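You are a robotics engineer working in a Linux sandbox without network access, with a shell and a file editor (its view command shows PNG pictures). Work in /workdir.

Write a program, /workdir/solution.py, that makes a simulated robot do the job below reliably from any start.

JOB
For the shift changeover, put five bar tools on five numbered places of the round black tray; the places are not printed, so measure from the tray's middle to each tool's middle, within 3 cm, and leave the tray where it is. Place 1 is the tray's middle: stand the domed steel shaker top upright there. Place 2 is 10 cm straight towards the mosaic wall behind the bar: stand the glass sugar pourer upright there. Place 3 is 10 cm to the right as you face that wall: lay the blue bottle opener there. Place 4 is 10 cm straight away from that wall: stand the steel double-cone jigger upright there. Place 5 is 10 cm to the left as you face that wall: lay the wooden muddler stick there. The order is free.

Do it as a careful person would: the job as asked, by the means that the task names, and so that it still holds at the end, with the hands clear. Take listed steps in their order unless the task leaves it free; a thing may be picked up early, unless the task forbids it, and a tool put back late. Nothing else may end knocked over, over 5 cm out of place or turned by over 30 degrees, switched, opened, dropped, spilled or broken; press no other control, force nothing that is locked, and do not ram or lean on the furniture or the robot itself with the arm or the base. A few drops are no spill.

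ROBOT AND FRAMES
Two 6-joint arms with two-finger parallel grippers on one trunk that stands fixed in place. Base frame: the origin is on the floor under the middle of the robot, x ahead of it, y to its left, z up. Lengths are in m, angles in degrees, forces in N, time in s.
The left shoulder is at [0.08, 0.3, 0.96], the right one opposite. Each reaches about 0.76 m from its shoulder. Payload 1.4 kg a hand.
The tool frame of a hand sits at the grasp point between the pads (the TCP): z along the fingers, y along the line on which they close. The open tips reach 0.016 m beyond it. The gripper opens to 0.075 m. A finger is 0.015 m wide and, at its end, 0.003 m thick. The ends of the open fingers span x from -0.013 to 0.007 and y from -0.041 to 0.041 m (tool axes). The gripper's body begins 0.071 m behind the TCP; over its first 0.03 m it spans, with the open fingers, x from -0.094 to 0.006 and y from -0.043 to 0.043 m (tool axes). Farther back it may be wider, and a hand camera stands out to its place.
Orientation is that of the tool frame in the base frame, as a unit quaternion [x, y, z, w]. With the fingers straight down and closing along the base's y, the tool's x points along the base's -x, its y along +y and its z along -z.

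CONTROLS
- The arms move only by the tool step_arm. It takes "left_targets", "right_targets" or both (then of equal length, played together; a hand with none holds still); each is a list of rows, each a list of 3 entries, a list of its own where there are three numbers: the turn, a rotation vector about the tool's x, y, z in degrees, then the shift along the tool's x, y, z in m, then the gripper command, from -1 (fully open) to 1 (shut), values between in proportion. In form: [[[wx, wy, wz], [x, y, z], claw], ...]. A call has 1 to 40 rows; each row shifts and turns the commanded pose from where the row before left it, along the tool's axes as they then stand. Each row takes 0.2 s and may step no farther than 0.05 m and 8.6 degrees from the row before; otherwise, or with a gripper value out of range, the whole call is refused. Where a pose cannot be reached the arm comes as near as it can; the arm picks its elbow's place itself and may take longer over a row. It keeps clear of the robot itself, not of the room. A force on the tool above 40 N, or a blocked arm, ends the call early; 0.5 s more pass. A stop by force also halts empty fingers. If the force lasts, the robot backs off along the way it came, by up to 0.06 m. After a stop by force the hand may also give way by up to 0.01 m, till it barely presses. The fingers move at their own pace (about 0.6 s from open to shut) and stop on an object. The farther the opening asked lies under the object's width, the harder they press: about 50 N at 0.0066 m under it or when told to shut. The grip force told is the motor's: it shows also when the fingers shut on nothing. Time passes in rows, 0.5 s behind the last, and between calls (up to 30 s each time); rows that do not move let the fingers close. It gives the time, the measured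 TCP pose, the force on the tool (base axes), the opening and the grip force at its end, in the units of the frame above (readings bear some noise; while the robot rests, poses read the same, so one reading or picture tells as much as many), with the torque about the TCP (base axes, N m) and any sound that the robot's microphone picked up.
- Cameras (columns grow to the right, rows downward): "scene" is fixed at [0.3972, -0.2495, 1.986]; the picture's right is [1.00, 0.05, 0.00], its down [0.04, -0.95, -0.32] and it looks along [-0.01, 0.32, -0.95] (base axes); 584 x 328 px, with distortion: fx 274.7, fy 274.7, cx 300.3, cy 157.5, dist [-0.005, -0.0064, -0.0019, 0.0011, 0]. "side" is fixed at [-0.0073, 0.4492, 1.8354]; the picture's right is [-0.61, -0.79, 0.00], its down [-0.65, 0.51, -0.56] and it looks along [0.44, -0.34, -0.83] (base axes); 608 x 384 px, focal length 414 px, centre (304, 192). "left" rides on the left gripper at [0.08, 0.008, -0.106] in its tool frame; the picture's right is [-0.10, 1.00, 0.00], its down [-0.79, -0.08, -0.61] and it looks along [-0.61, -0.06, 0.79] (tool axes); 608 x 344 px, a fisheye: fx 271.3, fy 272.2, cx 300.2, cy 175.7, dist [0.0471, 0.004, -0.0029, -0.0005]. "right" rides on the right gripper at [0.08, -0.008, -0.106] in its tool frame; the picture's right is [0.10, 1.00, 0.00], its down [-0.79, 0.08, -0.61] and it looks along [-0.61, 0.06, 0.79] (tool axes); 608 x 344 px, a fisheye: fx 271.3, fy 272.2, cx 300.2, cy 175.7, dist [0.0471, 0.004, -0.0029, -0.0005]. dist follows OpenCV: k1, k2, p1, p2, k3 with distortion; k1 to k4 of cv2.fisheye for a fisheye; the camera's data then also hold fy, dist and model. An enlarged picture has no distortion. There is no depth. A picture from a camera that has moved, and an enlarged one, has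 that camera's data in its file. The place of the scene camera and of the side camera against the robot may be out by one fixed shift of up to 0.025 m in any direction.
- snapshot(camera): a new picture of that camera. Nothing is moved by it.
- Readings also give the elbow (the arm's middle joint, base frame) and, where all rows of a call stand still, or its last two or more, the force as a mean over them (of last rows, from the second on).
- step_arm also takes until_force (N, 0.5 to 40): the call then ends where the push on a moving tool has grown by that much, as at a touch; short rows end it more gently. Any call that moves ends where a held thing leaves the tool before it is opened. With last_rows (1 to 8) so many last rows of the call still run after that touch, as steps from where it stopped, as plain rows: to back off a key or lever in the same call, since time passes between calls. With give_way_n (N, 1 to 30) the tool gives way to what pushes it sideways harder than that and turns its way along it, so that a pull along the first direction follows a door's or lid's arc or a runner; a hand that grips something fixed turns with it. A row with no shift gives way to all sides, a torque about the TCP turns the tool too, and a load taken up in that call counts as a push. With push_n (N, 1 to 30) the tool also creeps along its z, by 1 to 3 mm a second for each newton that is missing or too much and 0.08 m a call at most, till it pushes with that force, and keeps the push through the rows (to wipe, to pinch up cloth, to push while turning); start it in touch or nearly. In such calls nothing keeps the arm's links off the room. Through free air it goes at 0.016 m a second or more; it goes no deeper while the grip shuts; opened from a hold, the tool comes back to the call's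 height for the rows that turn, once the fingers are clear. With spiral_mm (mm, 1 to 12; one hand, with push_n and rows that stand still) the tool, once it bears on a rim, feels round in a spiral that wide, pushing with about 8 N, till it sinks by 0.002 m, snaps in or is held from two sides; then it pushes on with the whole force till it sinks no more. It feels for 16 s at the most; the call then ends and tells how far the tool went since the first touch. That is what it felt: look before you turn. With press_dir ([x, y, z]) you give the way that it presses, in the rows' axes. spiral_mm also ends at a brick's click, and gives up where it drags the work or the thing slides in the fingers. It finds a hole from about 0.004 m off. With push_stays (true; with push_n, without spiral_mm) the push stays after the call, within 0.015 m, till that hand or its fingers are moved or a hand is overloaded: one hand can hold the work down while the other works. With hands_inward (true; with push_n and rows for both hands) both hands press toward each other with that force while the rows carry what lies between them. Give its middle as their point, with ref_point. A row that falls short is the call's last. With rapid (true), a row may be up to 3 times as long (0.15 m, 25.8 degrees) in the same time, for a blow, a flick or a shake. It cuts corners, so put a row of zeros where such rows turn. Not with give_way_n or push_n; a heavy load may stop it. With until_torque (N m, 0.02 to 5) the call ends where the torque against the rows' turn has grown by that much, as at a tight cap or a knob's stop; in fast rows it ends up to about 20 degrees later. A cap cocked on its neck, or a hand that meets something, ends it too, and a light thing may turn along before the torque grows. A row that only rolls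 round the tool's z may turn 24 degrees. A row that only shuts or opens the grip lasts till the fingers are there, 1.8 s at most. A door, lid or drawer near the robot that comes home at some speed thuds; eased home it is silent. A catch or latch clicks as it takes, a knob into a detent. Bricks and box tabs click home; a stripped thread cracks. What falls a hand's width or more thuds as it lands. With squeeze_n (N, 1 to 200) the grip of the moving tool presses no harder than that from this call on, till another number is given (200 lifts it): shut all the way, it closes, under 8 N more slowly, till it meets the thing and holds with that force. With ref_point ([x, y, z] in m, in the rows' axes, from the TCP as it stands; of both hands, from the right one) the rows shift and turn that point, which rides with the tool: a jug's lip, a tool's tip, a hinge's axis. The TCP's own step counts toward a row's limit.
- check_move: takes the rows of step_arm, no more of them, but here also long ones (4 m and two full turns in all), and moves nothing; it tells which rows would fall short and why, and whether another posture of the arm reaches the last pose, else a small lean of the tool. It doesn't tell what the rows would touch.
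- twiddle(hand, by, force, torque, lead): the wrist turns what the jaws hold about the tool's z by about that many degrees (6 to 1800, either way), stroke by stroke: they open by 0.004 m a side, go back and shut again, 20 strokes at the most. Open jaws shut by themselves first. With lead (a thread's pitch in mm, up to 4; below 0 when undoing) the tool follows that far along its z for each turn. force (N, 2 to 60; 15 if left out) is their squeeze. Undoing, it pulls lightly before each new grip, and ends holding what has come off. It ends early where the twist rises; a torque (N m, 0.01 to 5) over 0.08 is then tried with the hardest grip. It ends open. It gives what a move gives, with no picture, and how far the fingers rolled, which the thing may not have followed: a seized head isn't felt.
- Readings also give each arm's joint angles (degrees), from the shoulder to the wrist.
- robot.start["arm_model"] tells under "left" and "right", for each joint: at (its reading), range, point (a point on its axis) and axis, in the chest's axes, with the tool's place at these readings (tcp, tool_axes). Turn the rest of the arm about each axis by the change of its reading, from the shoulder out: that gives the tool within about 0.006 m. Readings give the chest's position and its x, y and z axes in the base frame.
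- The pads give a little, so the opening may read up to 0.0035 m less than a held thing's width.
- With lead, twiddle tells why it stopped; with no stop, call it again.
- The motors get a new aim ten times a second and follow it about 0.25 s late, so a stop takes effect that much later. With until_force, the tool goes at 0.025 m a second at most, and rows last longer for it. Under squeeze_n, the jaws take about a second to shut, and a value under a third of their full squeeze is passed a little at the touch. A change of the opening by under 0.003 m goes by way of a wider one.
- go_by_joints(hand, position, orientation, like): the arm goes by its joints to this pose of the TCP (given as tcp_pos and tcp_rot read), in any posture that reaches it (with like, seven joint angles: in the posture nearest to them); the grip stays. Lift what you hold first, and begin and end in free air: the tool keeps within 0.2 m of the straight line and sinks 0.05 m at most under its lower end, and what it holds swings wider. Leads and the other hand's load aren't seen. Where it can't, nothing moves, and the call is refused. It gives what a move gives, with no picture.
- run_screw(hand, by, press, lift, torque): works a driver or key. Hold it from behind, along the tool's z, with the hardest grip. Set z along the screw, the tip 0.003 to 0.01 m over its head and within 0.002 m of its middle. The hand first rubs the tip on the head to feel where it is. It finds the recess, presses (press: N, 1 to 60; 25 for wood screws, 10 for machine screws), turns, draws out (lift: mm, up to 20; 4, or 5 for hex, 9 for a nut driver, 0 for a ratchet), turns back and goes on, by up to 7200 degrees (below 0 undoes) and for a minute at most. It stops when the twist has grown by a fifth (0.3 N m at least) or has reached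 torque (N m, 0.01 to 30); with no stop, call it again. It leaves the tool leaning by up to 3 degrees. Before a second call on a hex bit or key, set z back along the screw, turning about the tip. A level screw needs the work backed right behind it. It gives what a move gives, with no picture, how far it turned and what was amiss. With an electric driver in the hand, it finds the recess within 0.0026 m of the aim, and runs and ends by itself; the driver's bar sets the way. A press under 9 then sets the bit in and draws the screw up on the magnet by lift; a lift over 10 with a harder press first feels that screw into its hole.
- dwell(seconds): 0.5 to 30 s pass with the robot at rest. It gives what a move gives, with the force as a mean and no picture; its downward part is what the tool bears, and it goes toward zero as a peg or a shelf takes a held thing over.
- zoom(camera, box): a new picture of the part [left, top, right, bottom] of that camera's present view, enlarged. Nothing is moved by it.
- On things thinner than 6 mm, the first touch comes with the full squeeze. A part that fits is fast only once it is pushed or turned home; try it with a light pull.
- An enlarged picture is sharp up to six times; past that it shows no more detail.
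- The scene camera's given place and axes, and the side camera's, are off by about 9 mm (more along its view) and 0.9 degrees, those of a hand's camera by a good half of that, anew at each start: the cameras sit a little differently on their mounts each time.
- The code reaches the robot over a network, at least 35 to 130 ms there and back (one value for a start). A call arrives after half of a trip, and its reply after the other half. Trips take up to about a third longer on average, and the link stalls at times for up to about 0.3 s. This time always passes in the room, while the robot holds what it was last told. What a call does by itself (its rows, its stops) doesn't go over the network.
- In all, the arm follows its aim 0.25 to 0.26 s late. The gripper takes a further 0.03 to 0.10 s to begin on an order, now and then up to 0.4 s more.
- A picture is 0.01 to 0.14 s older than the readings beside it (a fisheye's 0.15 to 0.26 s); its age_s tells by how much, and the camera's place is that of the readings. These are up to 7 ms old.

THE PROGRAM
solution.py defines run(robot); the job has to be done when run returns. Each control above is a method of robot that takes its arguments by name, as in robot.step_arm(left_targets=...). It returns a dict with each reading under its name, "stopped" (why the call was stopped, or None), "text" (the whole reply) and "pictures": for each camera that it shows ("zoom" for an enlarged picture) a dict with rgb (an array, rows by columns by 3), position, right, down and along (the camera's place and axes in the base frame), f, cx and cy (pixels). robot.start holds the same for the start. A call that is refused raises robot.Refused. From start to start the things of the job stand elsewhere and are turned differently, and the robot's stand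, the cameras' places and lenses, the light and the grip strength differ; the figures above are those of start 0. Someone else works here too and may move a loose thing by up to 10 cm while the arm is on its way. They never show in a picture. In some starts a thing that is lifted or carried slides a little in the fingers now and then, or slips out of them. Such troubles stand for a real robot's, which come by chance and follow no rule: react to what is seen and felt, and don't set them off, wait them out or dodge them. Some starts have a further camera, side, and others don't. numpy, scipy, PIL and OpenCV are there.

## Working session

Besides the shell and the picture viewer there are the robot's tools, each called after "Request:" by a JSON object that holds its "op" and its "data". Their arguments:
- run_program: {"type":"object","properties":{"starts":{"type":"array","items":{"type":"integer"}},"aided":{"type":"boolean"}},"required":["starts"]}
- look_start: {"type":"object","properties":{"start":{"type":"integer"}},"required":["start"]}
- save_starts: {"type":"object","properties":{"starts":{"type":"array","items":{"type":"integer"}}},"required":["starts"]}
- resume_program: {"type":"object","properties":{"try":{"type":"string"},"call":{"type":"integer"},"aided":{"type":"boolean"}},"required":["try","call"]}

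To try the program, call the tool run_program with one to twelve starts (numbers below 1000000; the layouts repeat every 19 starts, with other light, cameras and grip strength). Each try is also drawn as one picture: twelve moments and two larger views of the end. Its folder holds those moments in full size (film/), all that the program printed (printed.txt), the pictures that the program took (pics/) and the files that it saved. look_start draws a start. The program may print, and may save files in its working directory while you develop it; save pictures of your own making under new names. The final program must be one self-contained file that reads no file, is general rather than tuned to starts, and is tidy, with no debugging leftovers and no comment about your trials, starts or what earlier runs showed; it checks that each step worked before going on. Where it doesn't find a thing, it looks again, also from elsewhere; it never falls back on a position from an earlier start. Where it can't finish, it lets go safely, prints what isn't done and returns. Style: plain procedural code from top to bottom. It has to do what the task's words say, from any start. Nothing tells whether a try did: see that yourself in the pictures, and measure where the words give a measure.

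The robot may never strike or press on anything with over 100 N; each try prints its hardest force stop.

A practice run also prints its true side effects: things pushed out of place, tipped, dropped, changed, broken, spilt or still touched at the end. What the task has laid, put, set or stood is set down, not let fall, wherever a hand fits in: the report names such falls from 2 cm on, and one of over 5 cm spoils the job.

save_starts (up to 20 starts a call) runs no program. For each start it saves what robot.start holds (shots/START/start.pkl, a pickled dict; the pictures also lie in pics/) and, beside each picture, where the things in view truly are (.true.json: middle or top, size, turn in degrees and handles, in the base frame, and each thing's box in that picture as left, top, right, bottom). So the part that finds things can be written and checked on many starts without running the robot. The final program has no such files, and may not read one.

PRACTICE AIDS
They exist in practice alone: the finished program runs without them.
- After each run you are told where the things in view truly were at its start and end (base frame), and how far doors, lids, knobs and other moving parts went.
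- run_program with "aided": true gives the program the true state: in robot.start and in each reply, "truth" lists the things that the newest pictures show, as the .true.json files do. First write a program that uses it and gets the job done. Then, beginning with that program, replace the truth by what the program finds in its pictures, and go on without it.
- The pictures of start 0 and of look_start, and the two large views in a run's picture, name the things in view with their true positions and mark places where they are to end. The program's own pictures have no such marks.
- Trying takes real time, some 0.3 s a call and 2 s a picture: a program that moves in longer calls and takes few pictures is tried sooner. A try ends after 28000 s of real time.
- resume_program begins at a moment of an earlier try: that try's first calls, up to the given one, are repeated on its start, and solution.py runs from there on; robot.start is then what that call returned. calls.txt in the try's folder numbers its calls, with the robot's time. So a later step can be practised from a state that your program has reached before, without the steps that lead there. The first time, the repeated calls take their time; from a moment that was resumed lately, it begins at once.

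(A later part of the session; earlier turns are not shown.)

```bash
cd /workdir; cat src/a_head.py src/b_vision.py
```

```text
"""Lays five bar tools on their places of the round tray.

The scene camera finds the things by their outlines, the hand cameras calibrate it and
guide each grasp, and a small planner picks hand, grasp, order and way for each tool.
Lengths are in metres, angles in radians unless a name or a row of step_arm says degrees.
"""
import itertools

import cv2
import numpy as np
from scipy.spatial.transform import Rotation

UP = np.array([0.0, 0.0, 1.0])
WALLWARD = np.array([1.0, 0.0, 0.0])
LEFTWARD = np.cross(UP, WALLWARD)

# ---------------------------------------------------------------- the job and its things

TRAY, SHAKER, POURER, OPENER, JIGGER, MUDDLER = (
    "tray", "shaker top", "sugar pourer", "bottle opener", "jigger", "muddler")
PLACES = {SHAKER: 0.0 * WALLWARD, POURER: 0.1 * WALLWARD, OPENER: -0.1 * LEFTWARD,
          JIGGER: -0.1 * WALLWARD, MUDDLER: 0.1 * LEFTWARD}
STANDING = (POURER, SHAKER, JIGGER)
LYING = (MUDDLER, OPENER)
THINGS = (TRAY, *LYING, *STANDING)

COUNTER = 0.9
COUNTER_AREA = ((0.30, 0.90), (-0.62, 0.80))
ANYWHERE = dict.fromkeys(THINGS, COUNTER_AREA)
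TRAY_FLOOR = COUNTER + 0.004
TRAY_INSIDE, TRAY_OUTSIDE = 0.1605, 0.175

# Each thing as a turned profile: distance along its axis from its middle, radius,
# and whether that circle shows as a line even where it is no silhouette.
PROFILES = {name: np.array(rows) for name, rows in {
    TRAY: [(-0.012, 0.163, 0), (0.011, 0.175, 1)],
    JIGGER: [(-0.044, 0.0188, 0), (-0.009, 0.0088, 1), (0.044, 0.0212, 1)],
    SHAKER: [(-0.0465, 0.037, 0), (-0.0385, 0.039, 0), (-0.0315, 0.042, 0), (-0.0185, 0.039, 0),
             (-0.0095, 0.036, 0), (0.0065, 0.025, 0), (0.0115, 0.0215, 1), (0.043, 0.0222, 1),
             (0.0465, 0.009, 0)],
    POURER: [(-0.0675, 0.034, 0), (0.033, 0.034, 0), (0.048, 0.028, 0), (0.06, 0.027, 0), (0.0675, 0.009, 0)],
    MUDDLER: [(-0.1025, 0.008, 0), (-0.095, 0.0115, 0), (-0.022, 0.009, 0), (0.02, 0.009, 0),
              (0.063, 0.01, 0), (0.095, 0.0138, 0), (0.1025, 0.0132, 0)],
    OPENER: [(-0.07, 0.005, 0), (-0.059, 0.01, 0), (-0.034, 0.011, 0), (0.018, 0.0073, 0)],
}.items()}
# The pourer's glass hardly shows: what is seen of it is the sugar and, above a gap, the cap.
OUTLINES = {**PROFILES, POURER: np.array([(-0.0675, 0.0277, 0), (0.0189, 0.0277, 1), (0.019, 0.0, 0), (0.0484, 0.0, 0),
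                                          (0.0485, 0.0267, 1), (0.06, 0.026, 0), (0.0675, 0.009, 0)])}
# How many degrees from upright each standing tool's axis is when the tool lies on its side.
FALLEN_TILT = {POURER: 93, SHAKER: 104, JIGGER: 88}
# Half of the opener's flat ring: along the axis, across it.
OPENER_RING = np.array([(0.028, 0.008), (0.036, 0.02), (0.064, 0.02), (0.07, 0.013), (0.07, 0.0)])

# ---------------------------------------------------------------- the robot

SIDES = {"left": 1.0, "right": -1.0}
# Edges of one open finger as the hand's camera sees them, in the tool frame.
FINGER_EDGES = np.array([(7.7, 60.5, -55.0), (7.5, 56.4, -43.7), (7.1, 43.8, -12.3), (7.2, 39.8, 10.8),
                         (7.3, 37.6, 15.2), (-4.2, 37.6, 14.6), (-14.0, 37.6, 5.2), (-25.7, 37.8, -10.8),
                         (-39.7, 37.9, -31.4)]) / 1000
FINGERS = "fingers"

SHOULDER_AXIS, SHOULDER_OUT = np.array([0.06, 0.3, 0.96]), 0.02
UPPER_ARM, FOREARM, FOREARM_BEND, WRIST = 0.264, 0.2522, np.radians(13.76), 0.0739
WRIST_IN_TOOL = np.array([-0.044, 0.0, -0.1666])
JOINT_LOW = np.radians([-148, -88, 24, -88, -88, -118])
JOINT_HIGH = np.radians([148, 118, 175, 88, 88, 118])
JOINT_STIFFNESS = np.array([80, 77, 135, 14, 14, 14])
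# How far the joints are likely to be from their readings; in the home posture that does not shift the tool.
LIKELY_JOINT_OFFSETS = np.radians([0.4, 0.45, 0.3, 2.3, 1.3, 2.2])
HOME = np.radians([0, 5, 87.5, 87.5, 0, 0])
MOST_TRIM = np.radians([1.5, 2, 2.5, 5, 3, 3])
PARKED = np.radians([85, -10, 85, 68, 0, 0])
FULL_OPENING = 0.075

# Balls (x, y, z, radius in the tool frame) that cover one shut finger, and the rest of the hand.
FINGER_BALLS = np.array([(2, 2, 12, 4), (-5, 2, 10, 4), (2, 3, 2, 5), (-12, 2, 0, 4), (1, 4, -12, 6), (-20, 3, -11, 5),
                         (-1, 7, -26, 8), (-15, 6, -25, 7), (-32, 4, -26, 6), (-4, 11, -42, 11), (-24, 9, -42, 10),
                         (-46, 7, -42, 9), (-5, 13, -58, 12), (-32, 12, -58, 12), (-60, 10, -58, 12)]) / 1000
HAND_BALLS = np.array([(x, y, -86, 19) for x in (-10, -44, -78) for y in (-36, -12, 12, 36)]
                      + [(-44, 0, -120, 42), (-44, 0, -165, 45), (10, 0, -122, 13), (35, 0, -122, 13),
                         (58, 0, -122, 13), (84, 8, -118, 17), (84, -8, -118, 17)]) / 1000

# ---------------------------------------------------------------- how the things are handled

# Where along its axis each thing is gripped, from its middle, and how far the fingers open round it.
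GRIP_AT = {POURER: 0.052, SHAKER: 0.027, JIGGER: 0.028, MUDDLER: 0.0, OPENER: -0.026}
OPENING = {POURER: 0.075, SHAKER: 0.075, JIGGER: 0.07, MUDDLER: 0.046, OPENER: 0.046}
# How far short of that point it may be gripped instead, at some cost.
GRIP_SHORT = {POURER: [0.006], SHAKER: [0.006], JIGGER: [0.006],
              MUDDLER: [0.025, 0.075, -0.075], OPENER: [0.025, -0.035]}
# Ways to come at a lying tool, which the closing fingers then turn or shift:
# degrees askew, how far aside, opening and cost.
STRAIGHT_ON = np.array([(0, 0, 0.052, 0), (0, 0, 0.038, 1), (0, 0, 0.03, 4)])
OFF_LINE = np.array([(15, 0, 0.056, 1), (30, 0, 0.064, 4), (42, 0, 0.075, 8),
                     (0, 0.012, 0.046, 8), (0, 0.017, 0.046, 25)])
ROD_APPROACHES = np.vstack([STRAIGHT_ON, OFF_LINE, OFF_LINE * (-1, -1, 1, 1)])
# The share of its tilt that the hand takes out of an upset tool; from there the tool settles on its foot when set down.
RIGHTED = {POURER: 0.83, SHAKER: 0.75, JIGGER: 0.87}
STAND_OFF, LIFT = 0.07, 0.02
COST_OF_SETTING_ASIDE, COST_OF_TOUCHING, COST_OF_FAILING = 8.0, 70.0, 1000.0
# In newtons.
WEIGHT = {POURER: 5.5, SHAKER: 1.0, JIGGER: 0.8, MUDDLER: 0.8, OPENER: 0.8}
# The least and the greatest opening at which the shut fingers hold the thing.
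HELD_WIDTH = {POURER: (0.045, 0.071), SHAKER: (0.035, 0.055), JIGGER: (0.022, 0.048), MUDDLER: (0.012, 0.03),
              OPENER: (0.011, 0.03)}
# The least scores of a thing that is searched for, of one that is surely upright and of one that is looked at closely.
FOUND_SCORE, UPRIGHT_SCORE, SEEN_SCORE = 0.46, 0.55, 0.3
# A tool farther from its place than the first is moved again; the job allows the second.
GOOD_ENOUGH, ALLOWED = 0.019, 0.03
MOST_MOVES, MOST_MISSES = 22, 6


# ---------------------------------------------------------------- geometry

def turn(vector):
    return Rotation.from_rotvec(vector.reshape(-1, 3)).as_matrix().reshape(vector.shape + (3,))


def unit(v):
    return v / (np.linalg.norm(v, axis=-1, keepdims=True) + 1e-12)


def level(yaw):
    return np.stack([np.cos(yaw), np.sin(yaw), 0.0 * yaw], -1)


def yaw_of(v):
    return np.arctan2(v[..., 1], v[..., 0])


def swing_between(a, b):
    """The rotation vector of the least turn from one direction to another."""
    normal = np.cross(a, b)
    return unit(normal) * np.arctan2(np.linalg.norm(normal), a @ b)


def apart(a, b):
    """Distance as seen from above."""
    return np.linalg.norm((a - b)[..., :2], axis=-1)


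def polyline(corners, gap):
    """Points and tangents along straight pieces."""
    points, tangents = [], []
    for a, b in zip(corners, corners[1:]):
        count = max(1, int(np.linalg.norm(b - a) / gap))
        points.append(a + (np.arange(count)[:, None] + 0.5) / count * (b - a))
        tangents.append(np.tile(unit(b - a), (count, 1)))
    return np.vstack(points), np.vstack(tangents)


def circle(centre, radius, gap):
    """Points and tangents of a level circle."""
    angles = np.linspace(0, 2 * np.pi, max(8, int(2 * np.pi * radius / gap)), endpoint=False)
    return centre + radius * level(angles), level(angles + np.pi / 2)


def ends_of(name):
    """Where a thing begins and ends along its axis."""
    return PROFILES[name][0, 0], -PROFILES[name][0, 0]


def radius_of(name):
    return OPENER_RING[:, 1].max() if name == OPENER else PROFILES[name][:, 1].max()


def gap_to(name, thing, spots):
    """Roughly how far spots lie from a thing, as seen from above."""
    along = np.clip(((spots - thing["middle"]) * (1, 1, 0)) @ thing["axis"], *ends_of(name))
    return apart(spots, thing["middle"] + along[..., None] * thing["axis"]) - radius_of(name)


def without(name, things):
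    return {other: thing for other, thing in things.items() if other != name}


def resting(name, spot, axis, things):
    """The thing as it rests above a spot with this axis, on the tray if that is there and else on the counter."""
    on_tray = name != TRAY and TRAY in things and apart(spot, things[TRAY]["middle"]) < TRAY_INSIDE
    height = (PROFILES[name][:, :2] @ (-axis[2], np.hypot(*axis[:2]))).max()
    return {"middle": np.array([spot[0], spot[1], (TRAY_FLOOR if on_tray else COUNTER) + height]), "axis": axis}


def upset(name, thing):
    """Whether a tool that should stand leans, lies or is perched on the tray's rim."""
    foot = thing["middle"][2] + ends_of(name)[0]
    return name in STANDING and (thing["axis"][2] < 0.99 or foot > TRAY_FLOOR + 0.012)


# ---------------------------------------------------------------- pictures

def project(picture, points):
    offset = points - picture["position"]
    x, y, z = offset @ picture["right"], offset @ picture["down"], offset @ picture["along"]
    if picture.get("model") == "fisheye":
        r = np.hypot(x, y) + 1e-9
        angle = np.arctan2(r, z)
        scale = angle * np.polyval([*picture["dist"][::-1], 1.0], angle ** 2) / r
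    else:
        scale = 1.0 / np.maximum(z, 1e-3)
    return np.stack([picture["cx"] + picture["f"] * x * scale,
                     picture["cy"] + picture.get("fy", picture["f"]) * y * scale], -1)


def moved_camera(picture, pivot, rotation, shift):
    turned = {key: rotation @ picture[key] for key in ("right", "down", "along")}
    return {**picture, **turned, "position": pivot + rotation @ (picture["position"] - pivot) + shift}


def in_frame(picture, origin, axes):
    """The picture with its camera given in another frame."""
    return moved_camera(picture, origin, axes.T, -origin)


def features(rgb):
    """Layers of a picture: edge direction and clearness, texture, sharp gradients and colour."""
    colour = cv2.GaussianBlur(np.log(rgb.astype(np.float32) + 12), (0, 0), 0.9)
    gx, gy = cv2.Scharr(colour, -1, 1, 0) / 32, cv2.Scharr(colour, -1, 0, 1) / 32
    sharp = np.dstack([(gx * gx - gy * gy).mean(2), 2 * (gx * gy).mean(2), (gx * gx + gy * gy).mean(2)])
    pooled = cv2.GaussianBlur(sharp, (0, 0), 1.0)
    grain = np.median(pooled[..., 2]) + 1e-6
    return {"edges": pooled[..., :2] / (pooled[..., 2:] + 3 * grain), "sharp": sharp / grain,
            "texture": np.sqrt(pooled[..., 2]), "colour": colour,
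            "seen": np.pad(np.ones(np.subtract(rgb.shape[:2], 4), np.float32), 2)}


def joined(tiles):
    """One picture with features from enlarged parts of the same camera's view."""
    f = tiles[0]["f"]
    corners = np.array([(np.array([(0, 0), tile["rgb"].shape[1::-1]]) - (tile["cx"], tile["cy"])) * f / tile["f"]
                        for tile in tiles]).reshape(-1, 2)
    centre, size = -corners.min(0), np.ptp(corners, axis=0).astype(int)
    whole = {}
    for tile in tiles:
        k = f / tile["f"]
        warp = np.array([[k, 0, centre[0] - k * tile["cx"]], [0, k, centre[1] - k * tile["cy"]]])
        layers = {key: cv2.warpAffine(layer, warp, size) for key, layer in features(tile["rgb"]).items()}
        for key, layer in layers.items():
            whole.setdefault(key, layer)[layers["seen"] > 0.99] = layer[layers["seen"] > 0.99]
    return {**tiles[0], **whole, "cx": centre[0], "cy": centre[1]}


def sample(layer, pixels):
    flat = pixels.reshape(-1, pixels.shape[-2], 2).astype(np.float32)
    return cv2.remap(layer, flat, None, cv2.INTER_LINEAR).reshape(pixels.shape[:-1] + layer.shape[2:])


# ---------------------------------------------------------------- outlines

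def turned_outline(profile, far, high, gap):
    """Visible lines of a turned body about z, seen from the point (far, 0, high)."""
    s, r, marked = profile.T
    sides = unit(np.column_stack([np.diff(s), -np.diff(r)]))
    faces = np.vstack([(0, -1), sides, (0, 1)])
    lines = []
    for i in np.flatnonzero(r):
        points, tangents = circle(s[i] * UP, r[i], gap)
        below, above = [out * (far * points[:, 0] / r[i] - r[i]) + up * (high - s[i]) > 0 for out, up in faces[i:i + 2]]
        shown = below | above if marked[i] else below != above
        lines.append((points[shown], tangents[shown]))
    for i, (out, up) in enumerate(sides):
        grazing = (r[i] - up * (high - s[i]) / out) / far
        if abs(grazing) < 1 and r[i] * r[i + 1]:
            for angle in (np.arccos(grazing), -np.arccos(grazing)):
                lines.append(polyline([r[j] * level(angle) + s[j] * UP for j in (i, i + 1)], gap))
    points, tangents = map(np.vstack, zip(*lines))
    rays = points[:, None] + unit((far, 0, high) - points)[:, None] * np.linspace(0.004, 0.12, 20)[:, None]
    hidden = (np.hypot(rays[..., 0], rays[..., 1]) < np.interp(rays[..., 2], s, r, 0, 0) - 0.0007).any(1)
    return points[~hidden], tangents[~hidden]


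def outline(name, thing, eye):
    """Points and tangents of the lines that a thing shows to an eye."""
    middle, axis = thing["middle"], thing["axis"]
    gap = 0.01 if name == TRAY else 0.003
    if name == FINGERS:
        lines = [polyline(FINGER_EDGES * (1, side, 1) + middle, 0.002) for side in (1, -1)]
    else:
        high = (eye - middle) @ axis
        across = eye - middle - high * axis
        frame = np.array([unit(across), np.cross(axis, unit(across)), axis])
        points, tangents = turned_outline(OUTLINES[name], np.linalg.norm(across) + 1e-6, high, gap)
        lines = [(middle + points @ frame, tangents @ frame)]
    if name == TRAY:
        points, tangents = circle(middle - 0.007 * UP, TRAY_INSIDE, gap)
        shown = ((eye - points) * np.cross(tangents, UP)).sum(1) < 0.5 * high
        lines += [(points[shown], tangents[shown]), circle(middle + 0.0115 * UP, TRAY_OUTSIDE - 0.005, gap)]
    if name == OPENER:
        lines += [polyline(middle + OPENER_RING @ [axis, side * np.cross(UP, axis)], gap) for side in (1, -1)]
    return tuple(map(np.vstack, zip(*lines)))


def normals_at(picture, points, tangents):
    along = unit(project(picture, points + 1e-4 * tangents) - project(picture, points))
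    return np.stack([-along[..., 1], along[..., 0]], -1)


def along_normals(layer, pixels, normals):
    """How strongly an edge layer points along the normals at these pixels."""
    values = sample(layer, pixels)
    nx, ny = normals[..., 0], normals[..., 1]
    return values[..., 0] * (nx * nx - ny * ny) + values[..., 1] * 2 * nx * ny


def agreement(picture, points, tangents, shifts=np.zeros((1, 3))):
    """For each shift of the lines, from -1 to 1: how well the picture's edges follow them."""
    pixels = project(picture, points + shifts[:, None])
    seen = sample(picture["seen"], pixels)
    match = along_normals(picture["edges"], pixels, normals_at(picture, points, tangents))
    return (match * seen).sum(1) / np.maximum(seen.sum(1), 0.45 * len(points))


def fit_score(picture, name, thing):
    return agreement(picture, *outline(name, thing, picture["position"]))[0]


def square(reach, step):
    ticks = np.arange(-reach, reach + step / 2, step)
    return np.stack(np.meshgrid(ticks, ticks, [0.0], indexing="ij"), -1).reshape(-1, 3)


def best_shift(picture, name, thing, shifts):
    """The best score among shifted copies of a thing, and that copy."""
    scores = agreement(picture, *outline(name, thing, picture["position"]), shifts)
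    return scores.max(), {**thing, "middle": thing["middle"] + shifts[scores.argmax()]}


def edge_pull(picture, name, thing, blur):
    """For each outline point: pixels to the edges near it, their weight, and pixels per metre of its motion."""
    points, tangents = outline(name, thing, picture["position"])
    pixels, normals = project(picture, points), normals_at(picture, points, tangents)
    offsets = np.linspace(-2.5 * blur, 2.5 * blur, 21)
    probes = pixels[:, None] + offsets[:, None] * normals[:, None]
    strength = np.maximum(along_normals(picture["sharp"], probes, normals[:, None]), 0)
    strength = strength / (strength.max(1, keepdims=True) + 6) * sample(picture["seen"], probes)
    strength = strength ** 2 * np.exp(-0.5 * (offsets / blur) ** 2)
    pull = strength @ offsets / (strength.sum(1) + 1e-9)
    gain = np.stack([((project(picture, points + 1e-4 * axis) - pixels) * normals).sum(1) for axis in np.eye(3)], 1)
    return points, pull, strength.max(1), gain / 1e-4


def corrected(view, fixes):
    """A view with the corrections of its camera applied; its levers turn each into a turn and a shift."""
    twist = sum((levers @ fixes[key] for key, levers in view["levers"].items()), np.zeros(6))
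    return {**moved_camera(view, view["pivot"], turn(twist[:3]), twist[3:]), "levers": {}}


def leeway(across, up, yaw=1e-6, lean=1e-6):
    """How far a thing is likely to be turned and shifted, as a spread for adjust."""
    return np.array([lean, lean, yaw, across, across, up])


def adjust(views, things, fixes, spreads, blurs):
    """Moves things and camera corrections, in place, until the outlines lie on the pictures' edges.

    spreads names what may move, with how far each of its six numbers is likely to.
    """
    slots = {key: slice(6 * index, 6 * index + 6) for index, key in enumerate(spreads)}
    stiffness = np.concatenate(list(spreads.values())) ** -2.0
    moved = np.concatenate([fixes.get(key, np.zeros(6)) for key in spreads])
    for blur in np.repeat(blurs, 3):
        normal, slope = np.diag(stiffness), -stiffness * moved
        for view, (name, thing) in itertools.product(views, things.items()):
            points, pull, weight, gain = edge_pull(corrected(view, fixes), name, thing, blur)
            rows = np.zeros((len(points), len(moved)))
            for key in view["levers"].keys() & slots:
                rows[:, slots[key]] = -np.hstack([np.cross(points - view["pivot"], gain), gain]) @ view["levers"][key]
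            if name in slots:
                rows[:, slots[name]] = np.hstack([np.cross(points - thing["middle"], gain), gain])
            weighted = rows.T * weight / (2 * blur) ** 2
            normal += weighted @ rows
            slope += weighted @ pull
        step = np.linalg.solve(normal, slope)
        moved += step
        for key, slot in slots.items():
            if key in things:
                things[key] = {"middle": things[key]["middle"] + step[slot][3:],
                               "axis": turn(step[slot][:3]) @ things[key]["axis"]}
            else:
                fixes[key] = fixes[key] + step[slot]
```

```bash
cd /workdir; cat src/c_find.py
```

```text
# ---------------------------------------------------------------- finding the things

def softened(picture, blur):
    return {**picture, "edges": cv2.GaussianBlur(picture["edges"], (0, 0), blur)}


def score_map(picture, name, area, step, things, axis):
    """The outline score of a thing at each spot of an area, and those spots."""
    cell = square(12 * step, step)
    xs, ys = [np.arange(low + 12 * step, high + 12 * step, 25 * step) for low, high in area]
    scores, spots = [], []
    for x, y in itertools.product(xs, ys):
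        thing = resting(name, np.array([x, y, 0]), axis, things)
        scores.append(agreement(picture, *outline(name, thing, picture["position"]), cell))
        spots.append(thing["middle"] + cell)
    return [np.reshape(values, (len(xs), len(ys), 25, 25, -1)).swapaxes(1, 2).reshape(25 * len(xs), 25 * len(ys), -1)
            for values in (scores, spots)]


def peaks(scores, spots, count):
    scores, spots = scores.ravel().copy(), spots.reshape(-1, 3)
    for _ in range(count):
        best = spots[scores.argmax()]
        yield best
        scores[apart(spots, best) < 0.02] = -1


def find_tray(picture, area):
    scores, spots = score_map(softened(picture, 1.5), TRAY, area, 0.003, {}, UP)
    tray = {"middle": next(peaks(scores, spots, 1)), "axis": UP}
    return best_shift(picture, TRAY, tray, square(0.004, 0.001))


def rod_colour(picture, name):
    """From 0 to 1: how well each pixel has the colour of the rod."""
    red, green, blue = np.moveaxis(picture["colour"], -1, 0)
    if name == MUDDLER:
        margin = np.minimum(red - green - 0.15, red - blue - 0.3)
    else:
        margin = np.minimum(green - red - 0.08, blue - green)
    return np.clip(margin / 0.06, 0, 1) * picture["seen"]


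def rod_candidates(picture, name, area):
    """Places and directions in which a bar of the rod's colour and size lies."""
    step = 0.003
    ticks = [np.arange(low - 40 * step, high + 40 * step, step) for low, high in area]
    spots = np.stack(np.meshgrid(*ticks, [COUNTER + 0.016], indexing="ij"), -1)[:, :, 0]
    colour = sample(rod_colour(picture, name), project(picture, spots))
    first, last = PROFILES[name][[0, -1], 0]
    offsets = square(40 * step, step).reshape(81, 81, 3)
    yaws = np.radians(np.arange(0, 180, 6))
    responses = []
    for yaw in yaws:
        inside = abs(offsets @ level(yaw)) < (last - first) / 2
        across = abs(offsets @ level(yaw + np.pi / 2))
        bar, beside = inside & (across < 0.007), inside & (across > 0.016) & (across < 0.026)
        responses.append(cv2.filter2D(colour, -1, bar / bar.sum() - beside / beside.sum())[40:-40, 40:-40])
    response, best_yaw, spots = np.max(responses, 0), yaws[np.argmax(responses, 0)], spots[40:-40, 40:-40]
    for _ in range(3):
        at = np.unravel_index(response.argmax(), response.shape)
        yield response[at], spots[at], best_yaw[at]
        response[apart(spots, spots[at]) < 0.08] = -1


def find_rod(picture, name, area, things):
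    """The best place for the muddler or the opener, with a score."""
    first, last = PROFILES[name][[0, -1], 0]
    found = []
    for colour, spot, yaw in rod_candidates(picture, name, area):
        for axis in level(yaw + np.radians([-6, -3, 0, 3, 6, 174, 177, 180, 183, 186])):
            thing = resting(name, spot - axis * (first + last) / 2, axis, things)
            score, thing = best_shift(picture, name, thing, square(0.014, 0.002))
            found.append((0.6 * score + 0.4 * colour, thing))
    return max(found, key=lambda entry: entry[0])


def steel_cues(picture, name, thing):
    """What tells the steel things apart: their top ring, and the sparkle on it and inside it."""
    height, radius = OUTLINES[name][OUTLINES[name][:, 1] > 0.015][-1, :2]
    top = thing["middle"] + height * UP
    ring, tangents = circle(top, radius, 0.0015)
    inside = project(picture, top + (ring - top) * np.resize([0.2, 0.4, 0.6, 0.75], len(ring))[:, None])
    return (agreement(picture, ring, tangents)[0],
            np.median(sample(picture["texture"], project(picture, ring))),
            sample(picture["texture"], inside).mean(), sample(picture["colour"], inside)[:, 1].mean())


def steel_score(picture, name, thing):
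    ring, rim, sparkle, brightness = steel_cues(picture, name, thing)
    score = 0.6 * fit_score(picture, name, thing) + 0.4 * ring + 2 * min(rim, 0.12) - 0.3 * max(0, brightness - 4.5)
    return score - 2 * max(0, sparkle - 0.08) if name == JIGGER else score + 4 * min(sparkle - 0.1, 0)


def borne_out(score, views, name, thing):
    """A score with half of it replaced by the fit in the hands' views, which a lamp's reflection does not have."""
    fits, weights = [score / 2], [0.5]
    for view in views:
        shown = sample(view["seen"], project(view, outline(name, thing, view["position"])[0])).mean()
        fits.append(best_shift(view, name, thing, square(0.006, 0.002))[0])
        weights.append((shown / np.linalg.norm(view["position"] - thing["middle"])) ** 2)
    return score / 2 + np.average(fits, weights=weights)


def free_peaks(picture, name, area, step, things, axis, count):
    """The middles at which a steel thing with this axis fits best, leaving out the places of the other things."""
    scores, spots = score_map(picture, name, area, step, things, axis)
    for other in set(things) - {TRAY, name}:
        scores[gap_to(other, things[other], spots) < 0.8 * PROFILES[name][0, 1]] = -1
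    return peaks(scores, spots, count)


def upright_candidates(picture, name, area, things):
    for middle in free_peaks(picture, name, area, 0.002, things, UP, 10):
        yield best_shift(picture, name, {"middle": middle, "axis": UP}, square(0.002, 0.001))[1]


def upset_candidates(picture, name, things):
    """Scored poses in which a standing tool is perched on the tray's rim, leans on it or lies."""
    soft = softened(picture, 1.8)
    for tilt, rise, count in ((0, 0.024, 1), (25, 0, 8), (FALLEN_TILT[name], 0, 24)):
        for axis in turn(np.radians(tilt) * level(np.arange(count) * 2 * np.pi / count)) @ UP:
            for middle in free_peaks(soft, name, COUNTER_AREA, 0.006, things, axis, 3):
                ray = picture["position"] - middle
                thing = {"middle": middle + rise * ray / ray[2], "axis": axis}
                yield best_shift(picture, name, thing, square(0.004, 0.002))


def find(picture, views, name, area, things):
    """The best place for a thing in an area of a picture, with a score; further views help to judge steel things."""
    if name == TRAY:
        return find_tray(picture, area)
    if name in LYING:
        return find_rod(picture, name, area, things)
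    return max(((borne_out(steel_score(picture, name, thing), views, name, thing), thing)
                for thing in upright_candidates(picture, name, area, things)), key=lambda entry: entry[0])


def missing(things):
    return [name for name in THINGS if name not in things]


def find_in_scene(things, scene, views, areas):
    """Adds the missing things that the scene camera shows in their areas."""
    for name in missing(things):
        if name in areas:
            score, thing = find(scene, views, name, areas[name], things)
            if score > FOUND_SCORE:
                found = {name: resting(name, thing["middle"], thing["axis"], things)}
                adjust([scene], found, {}, {name: leeway(0.004, 1e-5, 0.05)}, (2, 1.5))
                things.update(found)


def find_in_views(things, views):
    """Adds the missing things on which two of the hands' views agree."""
    for name in missing(things):
        found = sorted((find(view, [], name, COUNTER_AREA, things) for view in views), key=lambda entry: -entry[0])
        for (_, thing), (score, second) in itertools.combinations(found, 2):
            if score > FOUND_SCORE and apart(thing["middle"], second["middle"]) < 0.02:
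                things[name] = resting(name, thing["middle"], thing["axis"], things)
                break


def find_upset(things, scene, views, name, old_edges):
    """Unless a standing tool shows clearly upright, looks for it in other poses among the scene's new edges."""
    best = borne_out(fit_score(scene, name, things[name]), views, name, things[name]) if name in things else FOUND_SCORE
    if best < UPRIGHT_SCORE:
        candidates = upset_candidates({**scene, "edges": scene["edges"] - old_edges}, name, things)
        for _, thing in sorted(candidates, key=lambda entry: -entry[0])[:12]:
            found = {name: thing}
            adjust([scene, *views], found, {}, {name: leeway(0.006, 0.006, 0.15, 0.15)}, (3, 2, 1.5))
            score = borne_out(fit_score(scene, name, found[name]), views, name, found[name])
            if score > best:
                best, things[name] = score, found[name]


def find_close_up(view, name, thing):
    """The thing in a hand's view, with a score; near where it is expected, its height is measured too."""
    shifts = np.vstack([square(0.1, 0.002)] + [square(0.026, 0.002) + z * UP for z in (-0.008, -0.004, 0.004, 0.008)])
    doubt = 0.06 * np.log1p(((shifts / (0.008, 0.008, 0.005)) ** 2).sum(1)).clip(0, 2)
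    options = []
    for yaw in np.radians([-8, -4, 0, 4, 8] if thing["axis"][2] < 0.5 else [0]):
        turned = {**thing, "axis": turn(yaw * UP) @ thing["axis"]}
        scores = agreement(view, *outline(name, turned, view["position"]), shifts) - doubt
        options.append((scores.max(), {**turned, "middle": thing["middle"] + shifts[scores.argmax()]}))
    found = {name: max(options, key=lambda option: option[0])[1]}
    adjust([view], found, {}, {name: leeway(0.004, 0.002, 0.05)}, (2.5, 1.5))
    return fit_score(view, name, found[name]), found[name]


# ---------------------------------------------------------------- calibrating the cameras

def find_fingers(views):
    """How far the open fingers lie from where the hand's camera expects them, from views in the tool frame."""
    still = {**views[0], **{key: np.mean([view[key] for view in views], 0) for key in ("edges", "sharp")}}
    shifts = np.vstack([square(0.016, 0.002) + z * UP for z in np.arange(-0.016, 0.017, 0.002)])
    found = {FINGERS: best_shift(still, FINGERS, {"middle": np.zeros(3), "axis": UP}, shifts)[1]}
    adjust([still], found, {}, {FINGERS: leeway(0.01, 0.01)}, (2, 1.5))
    return found[FINGERS]["middle"]


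def in_the_room(view, fingers, pose):
    """A view from the tool frame, placed by the fingers and the hand's pose; hand and lens rim count as not seen."""
    view = {**view, "position": view["position"] - fingers}
    mask = cv2.circle(np.ones(view["seen"].shape, np.uint8), (int(view["cx"]), int(view["cy"])), 300, 0, -1)
    for side in (1, -1):
        finger = FINGER_EDGES - (0, (FULL_OPENING - view["opening"]) / 2, 0)
        body = [(0.007, 0.0, -0.06), (0.007, 0.0, -0.11), (0.007, 0.07, -0.07)]
        corners = project(view, np.vstack([finger, body]) * (1, side, 1))
        cv2.fillPoly(mask, [corners.round().astype(np.int32)], 1)
    seen = view["seen"] * (1 - cv2.dilate(mask, np.ones((9, 9), np.uint8)))
    return {**moved_camera(view, np.zeros(3), pose[1], pose[0]), "seen": seen, "pivot": pose[0]}


def rough_fix(hand, views, things, random):
    """A random search for one arm's correction, and a shift of all things, that bring the outlines near the edges."""
    outlines = [[outline(name, thing, view["position"]) for name, thing in things.items()] for view in views]
    lines = [[np.vstack(part)[::2] for part in zip(*seen)] for seen in outlines]
    spread = np.r_[1.3 * LIKELY_JOINT_OFFSETS, 0.016, 0.016, 0.016]
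    mean, covariance = np.zeros(9), np.diag(spread ** 2)
    for blur, count in zip([6] * 6 + [4] * 5 + [2.5] * 5 + [1.5] * 4, [2500] + [500] * 19):
        trials = random.multivariate_normal(mean, covariance, count)
        scores = -0.004 * ((trials / spread) ** 2).sum(1) / blur
        for view, (points, tangents) in zip(views, lines):
            twists = trials[:, :6] @ view["levers"][hand].T
            offsets = points - view["pivot"] + (trials[:, 6:] - twists[:, 3:])[:, None]
            pixels = project(view, view["pivot"] + offsets @ turn(twists[:, :3]))
            edges = cv2.GaussianBlur(view["edges"] * view["seen"][..., None], (0, 0), blur)
            scores += along_normals(edges, pixels, normals_at(view, points, tangents)).mean(1)
        best = trials[np.argsort(scores)[-50:]]
        mean, covariance = best.mean(0), 0.8 * np.cov(best.T) + 0.25 * covariance
    return mean[:6], mean[6:]


def calibrate(world, scene, hand_views, least_fit):
    """Sets the scene camera's correction, the joints' offsets and the things so that all pictures agree.

    Returns False and changes nothing unless the tray then fits the views of each hand so well.
    """
    things, fixes, spreads = dict(world["things"]), {"scene": np.zeros(6)}, {"scene": np.repeat([0.015, 0.017], 3)}
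    fingers, views = {}, {}
    for hand, taken in hand_views.items():
        fingers[hand] = find_fingers(taken)
        views[hand] = [{**in_the_room(view, fingers[hand], pose_for(hand, view["joints"])),
                        "levers": {hand: offset_levers(hand, view["joints"]), (hand, index): np.eye(6)}}
                       for index, view in enumerate(taken)]
        spreads[hand] = LIKELY_JOINT_OFFSETS
        fixes[hand], shift = rough_fix(hand, views[hand], things, world["random"])
        for index in range(len(taken)):
            spreads[hand, index], fixes[hand, index] = np.repeat([0.006, 0.002], 3), np.r_[0, 0, 0, -shift]
    for name in things:
        spreads[name] = leeway(0.1, 1e-4, 0.2)
    adjust([scene, *itertools.chain(*views.values())], things, fixes, spreads, (4, 3, 2, 1.5))
    for hand in views:
        if np.mean([fit_score(corrected(view, fixes), TRAY, things[TRAY]) for view in views[hand]]) < least_fit:
            return False
    world.update(things=things, fixes=fixes, fingers=fingers)
    return True
```

```bash
cd /workdir; cat src/d_plan.py
```

```text
# ---------------------------------------------------------------- the arms' geometry
# A pose is a pair (position, axes); both may be stacked.

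def tool_axes(yaw, tilt, roll=0.0):
    """Fingers tilted from straight down toward the given heading."""
    angles = np.stack(np.broadcast_arrays(yaw, np.pi - tilt, roll), -1)
    return Rotation.from_euler("ZYZ", angles.reshape(-1, 3)).as_matrix().reshape(angles.shape[:-1] + (3, 3))


def shoulder(hand):
    return SHOULDER_AXIS * (1, SIDES[hand], 1)


def pose_for(hand, joints):
    """The tool's pose at these joint angles: base, shoulder, elbow, wrist pitch, wrist swing and roll."""
    base, upper, elbow, wrist, swing, roll = np.moveaxis(joints, -1, 0)
    pitch = upper + elbow + wrist
    links = ((SHOULDER_OUT, np.pi / 2), (UPPER_ARM, upper), (FOREARM, upper + elbow - FOREARM_BEND), (WRIST, pitch))
    ahead, high = [sum(length * part(angle) for length, angle in links)[..., None] for part in (np.sin, np.cos)]
    axes = turn(base[..., None] * UP) @ turn(pitch[..., None] * (0, 1, 0)) @ turn(swing[..., None] * (-1, 0, 0))
    axes = axes @ turn(roll[..., None] * UP)
    return shoulder(hand) + ahead * level(base) + high * UP - axes @ WRIST_IN_TOOL, axes


def joints_for(hand, pose):
    """Joint angles for a pose; where it lies too far off, the elbow is straight."""
    position, axes = pose
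    wrist = position + axes @ WRIST_IN_TOOL - shoulder(hand)
    base = yaw_of(wrist)
    out, fingers = level(base), axes[..., 2]
    swing = np.arcsin(np.clip((fingers * level(base + np.pi / 2)).sum(-1), -1, 1))
    pitch = np.arctan2((fingers * out).sum(-1), fingers[..., 2]) % (2 * np.pi)
    ahead = (wrist * out).sum(-1) - SHOULDER_OUT - WRIST * np.sin(pitch)
    high = wrist[..., 2] - WRIST * np.cos(pitch)
    cosine = (ahead ** 2 + high ** 2 - UPPER_ARM ** 2 - FOREARM ** 2) / (2 * UPPER_ARM * FOREARM)
    bend = np.arccos(np.clip(cosine, -1, 1))
    upper = np.arctan2(ahead, high) - np.arctan2(FOREARM * np.sin(bend), UPPER_ARM + FOREARM * np.cos(bend))
    x = np.cos(pitch)[..., None] * out - np.sin(pitch)[..., None] * UP
    roll = np.arctan2((axes[..., 0] * np.cross(fingers, x)).sum(-1), (axes[..., 0] * x).sum(-1))
    elbow = bend + FOREARM_BEND
    return np.stack([base, upper, elbow, pitch - upper - elbow, swing, roll], -1)


def drift(hand, offsets):
    return pose_for(hand, HOME + offsets)[0] - pose_for(hand, HOME)[0]


def true_pose_at(hand, joints, offsets):
    """Where the tool truly is while the joints read so."""
    position, axes = pose_for(hand, joints + offsets)
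    return position - drift(hand, offsets), axes


def readings_at(hand, pose, offsets):
    """What the joints read while the tool truly has this pose."""
    return joints_for(hand, (pose[0] + drift(hand, offsets), pose[1])) - offsets


def offset_levers(hand, joints):
    """How the tool turns and shifts (six rows, base axes) for a small offset of each joint (six columns)."""
    positions, axes = true_pose_at(hand, joints, 1e-5 * np.eye(7, 6, -1))
    return np.hstack([Rotation.from_matrix(axes[1:] @ axes[0].T).as_rotvec(), positions[1:] - positions[0]]).T / 1e-5


def strain(world, hand, pose):
    """The cost of true poses for the arm: it grows steeply near the limits of the joints."""
    joints = readings_at(hand, pose, world["fixes"][hand])
    room = np.minimum(joints - JOINT_LOW, JOINT_HIGH - joints) / np.radians([3, 3, 9, 3, 3, 3])
    return 2 / np.maximum(room.min(-1), 0.1) ** 2 + 0.5 * joints[..., 4] ** 2


def hand_balls(opening):
    """Balls that cover the hand at this opening; for stacked openings, stacked."""
    spread = np.multiply.outer(opening, (0, 0.5, 0, 0))[..., None, :]
    fingers = [(FINGER_BALLS + spread) * (1, side, 1, 1) for side in (1, -1)]
    return np.concatenate([*fingers, HAND_BALLS + 0 * spread], -2)


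def held_balls(name, thing, pose):
    """Balls in the tool frame that cover the surface of a held thing."""
    first, last = ends_of(name)
    profile, axis = PROFILES[name], thing["axis"]
    across = unit(np.cross(axis, (0.1, 0.2, 0.3)))
    around = turn(np.arange(8)[:, None] * np.pi / 4 * axis) @ across
    rings = [thing["middle"] + s * axis + np.interp(s, *profile[:, :2].T, right=radius_of(name)) * around
             for s in np.linspace(first, last, int((last - first) / 0.03) + 2)]
    return np.pad((np.vstack(rings) - pose[0]) @ pose[1], ((0, 0), (0, 1)), constant_values=0.002)


def placed_balls(pose, balls):
    """Centres and radii of the balls for stacked poses."""
    centres = pose[0][:, None] + balls[..., :3] @ pose[1].swapaxes(1, 2)
    return centres, np.broadcast_to(balls[..., 3], centres.shape[:2])


def nearness(name, thing, centres, radii):
    """For each set of balls, the cost of its coming near a thing; the tray stands for the counter too."""
    offset = centres - thing["middle"]
    along = offset @ thing["axis"]
    aside = np.sqrt(np.maximum(np.einsum("ijk,ijk->ij", offset, offset) - along ** 2, 0))
    beyond = np.maximum(abs(along) - ends_of(name)[1], 0)
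    if name == TRAY:
        rim = np.hypot(np.maximum(np.maximum(TRAY_INSIDE - aside, aside - TRAY_OUTSIDE), 0), beyond)
        floor = centres[..., 2] - np.where(aside < TRAY_OUTSIDE, TRAY_FLOOR, COUNTER)
        gaps = np.minimum(rim, floor + np.where(radii <= FINGER_BALLS[:, 3].max(), 0.025, 0))
    else:
        gaps = np.hypot(np.maximum(aside - np.interp(along, *envelope(name).T), 0), beyond)
    gap = (gaps - radii).min(1)
    return (np.maximum(0.035 - gap, 0) / 0.012) ** 2 + (np.maximum(0.008 - gap, 0) / 0.001) ** 2


def up_to(limit, cost):
    return np.where(cost < limit, cost, np.inf)


def envelope(name):
    """A thing's profile, filled out so that distances taken across it stay on the safe side."""
    ticks = np.linspace(*ends_of(name), 21)
    radii = np.interp(ticks, *PROFILES[name][:, :2].T, right=radius_of(name))
    return np.column_stack([ticks, [radii[abs(ticks - tick) < 0.02].max() for tick in ticks]])


def pose_cost(world, hand, pose, balls, things):
    """The cost of stacked true poses: for the arm, and for coming near anything."""
    centres, radii = placed_balls(pose, balls)
    return strain(world, hand, pose) + sum(nearness(name, thing, centres, radii) for name, thing in things.items())


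# ---------------------------------------------------------------- ways

def polar(hand, pose):
    wrist = pose[0] + pose[1] @ WRIST_IN_TOOL - shoulder(hand)
    return np.array([yaw_of(wrist), np.hypot(*wrist[:2]), wrist[2]])


def along_way(hand, way, shares):
    """Poses at these shares of a way: corners that are the wrist's polar place and the tool's turn so far."""
    start, end, corners = way
    ticks = np.linspace(0, 1, len(corners))
    bearing, far, high, turned = [np.interp(shares, ticks, column) for column in corners.T]
    axes = start[1] @ turn(turned[:, None] * Rotation.from_matrix(start[1].T @ end[1]).as_rotvec())
    return shoulder(hand) + far[:, None] * level(bearing) + high[:, None] * UP - axes @ WRIST_IN_TOOL, axes


def direct_way(hand, start, end):
    return start, end, np.array([[*polar(hand, start), 0], [*polar(hand, end), 1]])


def find_way(world, hand, start, end, balls, things, keep_low=False):
    """The cheapest of many ways round or over the things, and whether it keeps clear of them."""
    first, last = direct_way(hand, start, end)[2]
    random = world["random"]
    best, best_cost, clear = None, np.inf, False
    for attempt in range(2000):
        if attempt >= 400 and clear:
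            break
        if attempt >= 200 and attempt % (4 if clear else 2):
            corners = best[2] + random.normal(0, (0.04, 0.012, 0.008, 0.04), (4, 4)) * [[0], [1], [1], [0]]
        else:
            corners = first + np.c_[[0, random.uniform(0, 0.4), random.uniform(0.6, 1), 1]] * (last - first)
            detour = random.uniform((-0.1, -0.2, 0, -0.1), (0.1, 0.06, 0.2, 0.1), (2, 4))
            corners[1:3] += min(attempt / 150, 1.0) * detour
        poses = along_way(hand, (start, end, corners), np.linspace(0, 1, 49))
        steps = np.linalg.norm(np.diff(poses[0], axis=0), axis=1)
        if steps.sum() < best_cost:
            costs = pose_cost(world, hand, poses, balls, things)
            too_high = np.maximum(poses[0][1:, 2] - end[0][2] - 0.028, 0) * keep_low
            cost = steps.sum() + (0.5 * np.maximum(costs[1:], costs[:-1]) + 25 * too_high) @ (steps + 1e-4)
            if cost < best_cost:
                best, best_cost, clear = (start, end, corners), cost, costs[3:].max() < COST_OF_TOUCHING
    return best, clear


# ---------------------------------------------------------------- grasps and order

def backed(pose, distance=STAND_OFF):
    """The pose drawn back along the fingers and a little up."""
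    return pose[0] + distance * unit(0.4 * UP - pose[1][..., 2]), pose[1]


def raised(pose, height=LIFT):
    return pose[0] + height * UP, pose[1]


def righting(name, thing):
    """The rotation vector by which the hand stands a tool up."""
    return RIGHTED[name] * swing_between(thing["axis"], UP)


def lifting(pose, name, thing):
    """The poses through which a gripped tool is lifted; an upset one is stood up about its foot on the way."""
    if not upset(name, thing):
        return [raised(pose)]
    foot = thing["middle"] + ends_of(name)[0] * thing["axis"]
    rise = max(COUNTER + 2 * LIFT - foot[2], 0.0)
    shares = np.linspace(0.25, 1, 4)
    return [(foot + (pose[0] - foot) @ rotation.T + share * rise * UP, rotation @ pose[1])
            for share, rotation in zip(shares, turn(shares[:, None] * righting(name, thing)))]


def place_of(name, things):
    return things[TRAY]["middle"] + PLACES[name]


def put_at(name, spot, things):
    return resting(name, spot, UP if name in STANDING else WALLWARD, things)


def goal_of(name, things):
    """The muddler is aimed a little inside its place, so that its ends keep off the tray's rim."""
    return put_at(name, place_of(name, things) - (0.06 * PLACES[name] if name == MUDDLER else 0.0), things)


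def grips_for(name):
    """The ways to hold a thing, as columns: side, way round, how far short of its grip point, tilt and cost."""
    flips, steepest = ((1, -1), 54) if name in LYING else ((1,), 90)
    tilts = np.radians(np.arange(steepest, -10, -3))
    grips = np.array(list(itertools.product((1, -1), flips, (0, *GRIP_SHORT[name]), tilts)))
    side, flip, short, tilt = grips.T[..., None]
    return side, flip, short, tilt, 1.5 * (tilt - 0.4) ** 2 + 3.0 * (short != 0) + 1000 * short ** 2


def doubts(world, name):
    """What each grip costs on top for being like one that has failed."""
    side, _, _, tilt, _ = grips_for(name)
    return sum(2 * (side == side[grip]) * np.exp(-((tilt - tilt[grip]) / 0.2) ** 2) for grip in world["misses"][name])


def stations(world, name, thing, placing):
    """All poses in which a hand may take a thing or leave it here: a row for each grip, a column for each heading."""
    side, flip, short, tilt, _ = grips_for(name)
    aside, opening, frame = np.zeros(1), OPENING[name], np.eye(3)
    if name in STANDING:
        yaw, cost = np.radians(np.arange(-180, 180, 5) if upset(name, thing) else np.arange(-100, 101, 10)), 0.0
        frame = turn(-righting(name, thing))
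        forward, axis = level(yaw) @ frame.T, thing["axis"]
    elif placing:
        slant = np.radians([0, -8, 8] * 2)
        yaw, cost = yaw_of(thing["axis"]) + slant + np.repeat([0, np.pi], 3), 8 * abs(slant)
        forward = level(yaw)
        axis = flip[..., None] * forward
    else:
        askew, aside, opening, cost = ROD_APPROACHES.T
        axis, forward = thing["axis"], flip[..., None] * thing["axis"]
        yaw = yaw_of(forward) + np.radians(askew)
    axes = frame @ tool_axes(yaw, tilt)
    shape = axes.shape[:2]
    position = thing["middle"] + GRIP_AT[name] * axis - short[..., None] * forward + aside[:, None] * axes[..., 1]
    if name in LYING:
        position[..., 2] += 0.003 + 0.016 * np.cos(tilt) + 0.007 * np.sin(abs(tilt)) - PROFILES[name][:, 1].max()
    else:
        lowest = position[..., 2] + 0.016 * axes[..., 2, 2] - opening / 2 * abs(axes[..., 2, 1])
        cost = np.where(lowest > TRAY_FLOOR - 0.002, cost, np.inf)
    pose = position, axes
    stages = [pose, backed(pose, STAND_OFF / 2), backed(pose), *lifting(pose, name, thing)]
    for hand, sign in SIDES.items():
        cost = cost + np.where(side == sign, up_to(3.5, np.max([strain(world, hand, stage) for stage in stages], 0)), 0)
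    opening, reached = np.broadcast_to(opening, shape), np.isfinite(cost)
    balls = [placed_balls((p[reached], r[reached]), hand_balls(share * opening[reached]))
             for (p, r), share in [(stage, 1) for stage in stages] + [(pose, 0.72), (pose, 0.45)]]
    return {"pose": pose, "opening": opening, "axis": np.broadcast_to(axis, position.shape), "cost": cost,
            "reached": reached, "balls": [np.concatenate(part, 1) for part in zip(*balls)]}


def room_between(name, thing, other, other_thing):
    spine = thing["middle"] + np.linspace(*ends_of(name), 15)[:, None] * thing["axis"]
    return gap_to(other, other_thing, spine).min() - radius_of(name)


def station_costs(world, name, thing, placing, things, memory):
    """The stations for a thing and their costs among the other things; what is worked out is kept in memory."""
    key = (name, placing, thing["middle"].tobytes())
    if key not in memory:
        memory[key] = stations(world, name, thing, placing)
    table = memory[key]
    cost = table["cost"].copy()
    for other in things.keys() - {name}:
        pair = (other, things[other]["middle"].tobytes())
        if pair not in table:
            taken = placing and other != TRAY and room_between(name, thing, other, things[other]) < 0.005
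            table[pair] = np.inf if taken else up_to(COST_OF_TOUCHING, nearness(other, things[other], *table["balls"]))
        cost[table["reached"]] += table[pair]
    return table, cost + (grips_for(name)[4] + doubts(world, name)) / 2


def best_move(world, name, goal, things, memory):
    """The cheapest single grasp that takes a thing to a goal."""
    picks, pick_costs = station_costs(world, name, things[name], False, things, memory)
    places, place_costs = station_costs(world, name, goal, True, things, memory)
    grip = (pick_costs.min(1) + place_costs.min(1)).argmin()
    pick, place = (grip, pick_costs[grip].argmin()), (grip, place_costs[grip].argmin())
    return {"cost": pick_costs[pick] + place_costs[place], "name": name, "grip": grip,
            "hand": "left" if grips_for(name)[0][grip] > 0 else "right", "opening": picks["opening"][pick],
            "pick": tuple(part[pick] for part in picks["pose"]), "place": tuple(part[place] for part in places["pose"]),
            "goal": {"middle": goal["middle"], "axis": places["axis"][place]}}


def in_the_way(name, goal, things):
    """How many standing things a tool, or the hand behind it, would pass over on the straight way to a goal."""
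    line = np.linspace(things[name]["middle"], goal["middle"], 12)
    swept = line + np.linspace(-0.1, 0.03, 5)[:, None, None] * WALLWARD
    return sum(gap_to(other, things[other], swept).min() < 0.02 for other in (things.keys() - {name}) & set(STANDING))


def best_order(world, things, to_do, movable, memory):
    """The cost and steps (name, whether to its place) of the cheapest order.

    A movable tool may be set aside once, to make room or to change the grip; it is then left out of things.
    """
    key = (to_do, movable, *((name, things[name]["middle"].tobytes()) for name in PLACES if name in things))
    if key in memory:
        return memory[key]
    best = (COST_OF_FAILING * len(to_do), [])
    for name, final in [(name, True) for name in sorted(to_do)] + [(name, False) for name in sorted(movable)]:
        picks = station_costs(world, name, things[name], False, things, memory)[1].min(1) if name in things else 0.0
        if final:
            goal = goal_of(name, things)
            places = station_costs(world, name, goal, True, things, memory)[1].min(1)
            cost = (picks + places).min() + (in_the_way(name, goal, things) if name in things else 0)
            after = {**things, name: goal}, to_do - {name}
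        else:
            cost = picks.min() + COST_OF_SETTING_ASIDE
            after = without(name, things), to_do | {name}
        if cost < best[0]:
            later_cost, later = best_order(world, *after, movable - {name}, memory)
            best = min(best, (cost + later_cost, [(name, final)] + later))
    memory[key] = best
    return best


def move_aside(world, name, things, to_do, movable, memory):
    """The move to that free spot, on or beside the tray, from which the rest goes best; its cost includes the rest."""
    beside = [ahead * WALLWARD + side * aside * LEFTWARD
              for ahead in (-0.09, -0.02) for side in (1, -1) for aside in (0.25, 0.32, 0.4)]
    moves = [best_move(world, name, put_at(name, things[TRAY]["middle"] + offset, things), things, memory)
             for offset in [0.9 * place for place in PLACES.values()] + beside]
    for move in moves:
        if np.isfinite(move["cost"]):
            move["cost"] += best_order(world, {**things, name: move["goal"]}, to_do | {name}, movable, memory)[0]
    return min(moves, key=lambda move: move["cost"])


def misplaced(things, tolerance):
    """The tools that were found and are upset or lie farther than this from their places."""
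    return {name for name in PLACES.keys() & things.keys()
            if upset(name, things[name]) or apart(things[name]["middle"], place_of(name, things)) > tolerance}


def next_move(world):
    """The move to make now, or None if no tool can be brought nearer to its place."""
    things, memory = world["things"], {}
    movable = frozenset(name for name in PLACES.keys() & things.keys() if len(world["misses"][name]) < MOST_MISSES)
    to_do = movable & misplaced(things, GOOD_ENOUGH)
    steps = best_order(world, things, to_do, movable, memory)[1]
    while steps:
        name, final = steps[0]
        if final:
            return best_move(world, name, goal_of(name, things), things, memory)
        movable -= {name}
        move = move_aside(world, name, things, to_do, movable, memory)
        cost, steps = best_order(world, things, to_do, movable, memory)
        if move["cost"] + COST_OF_SETTING_ASIDE / 2 < cost:
            return move
    return None
```

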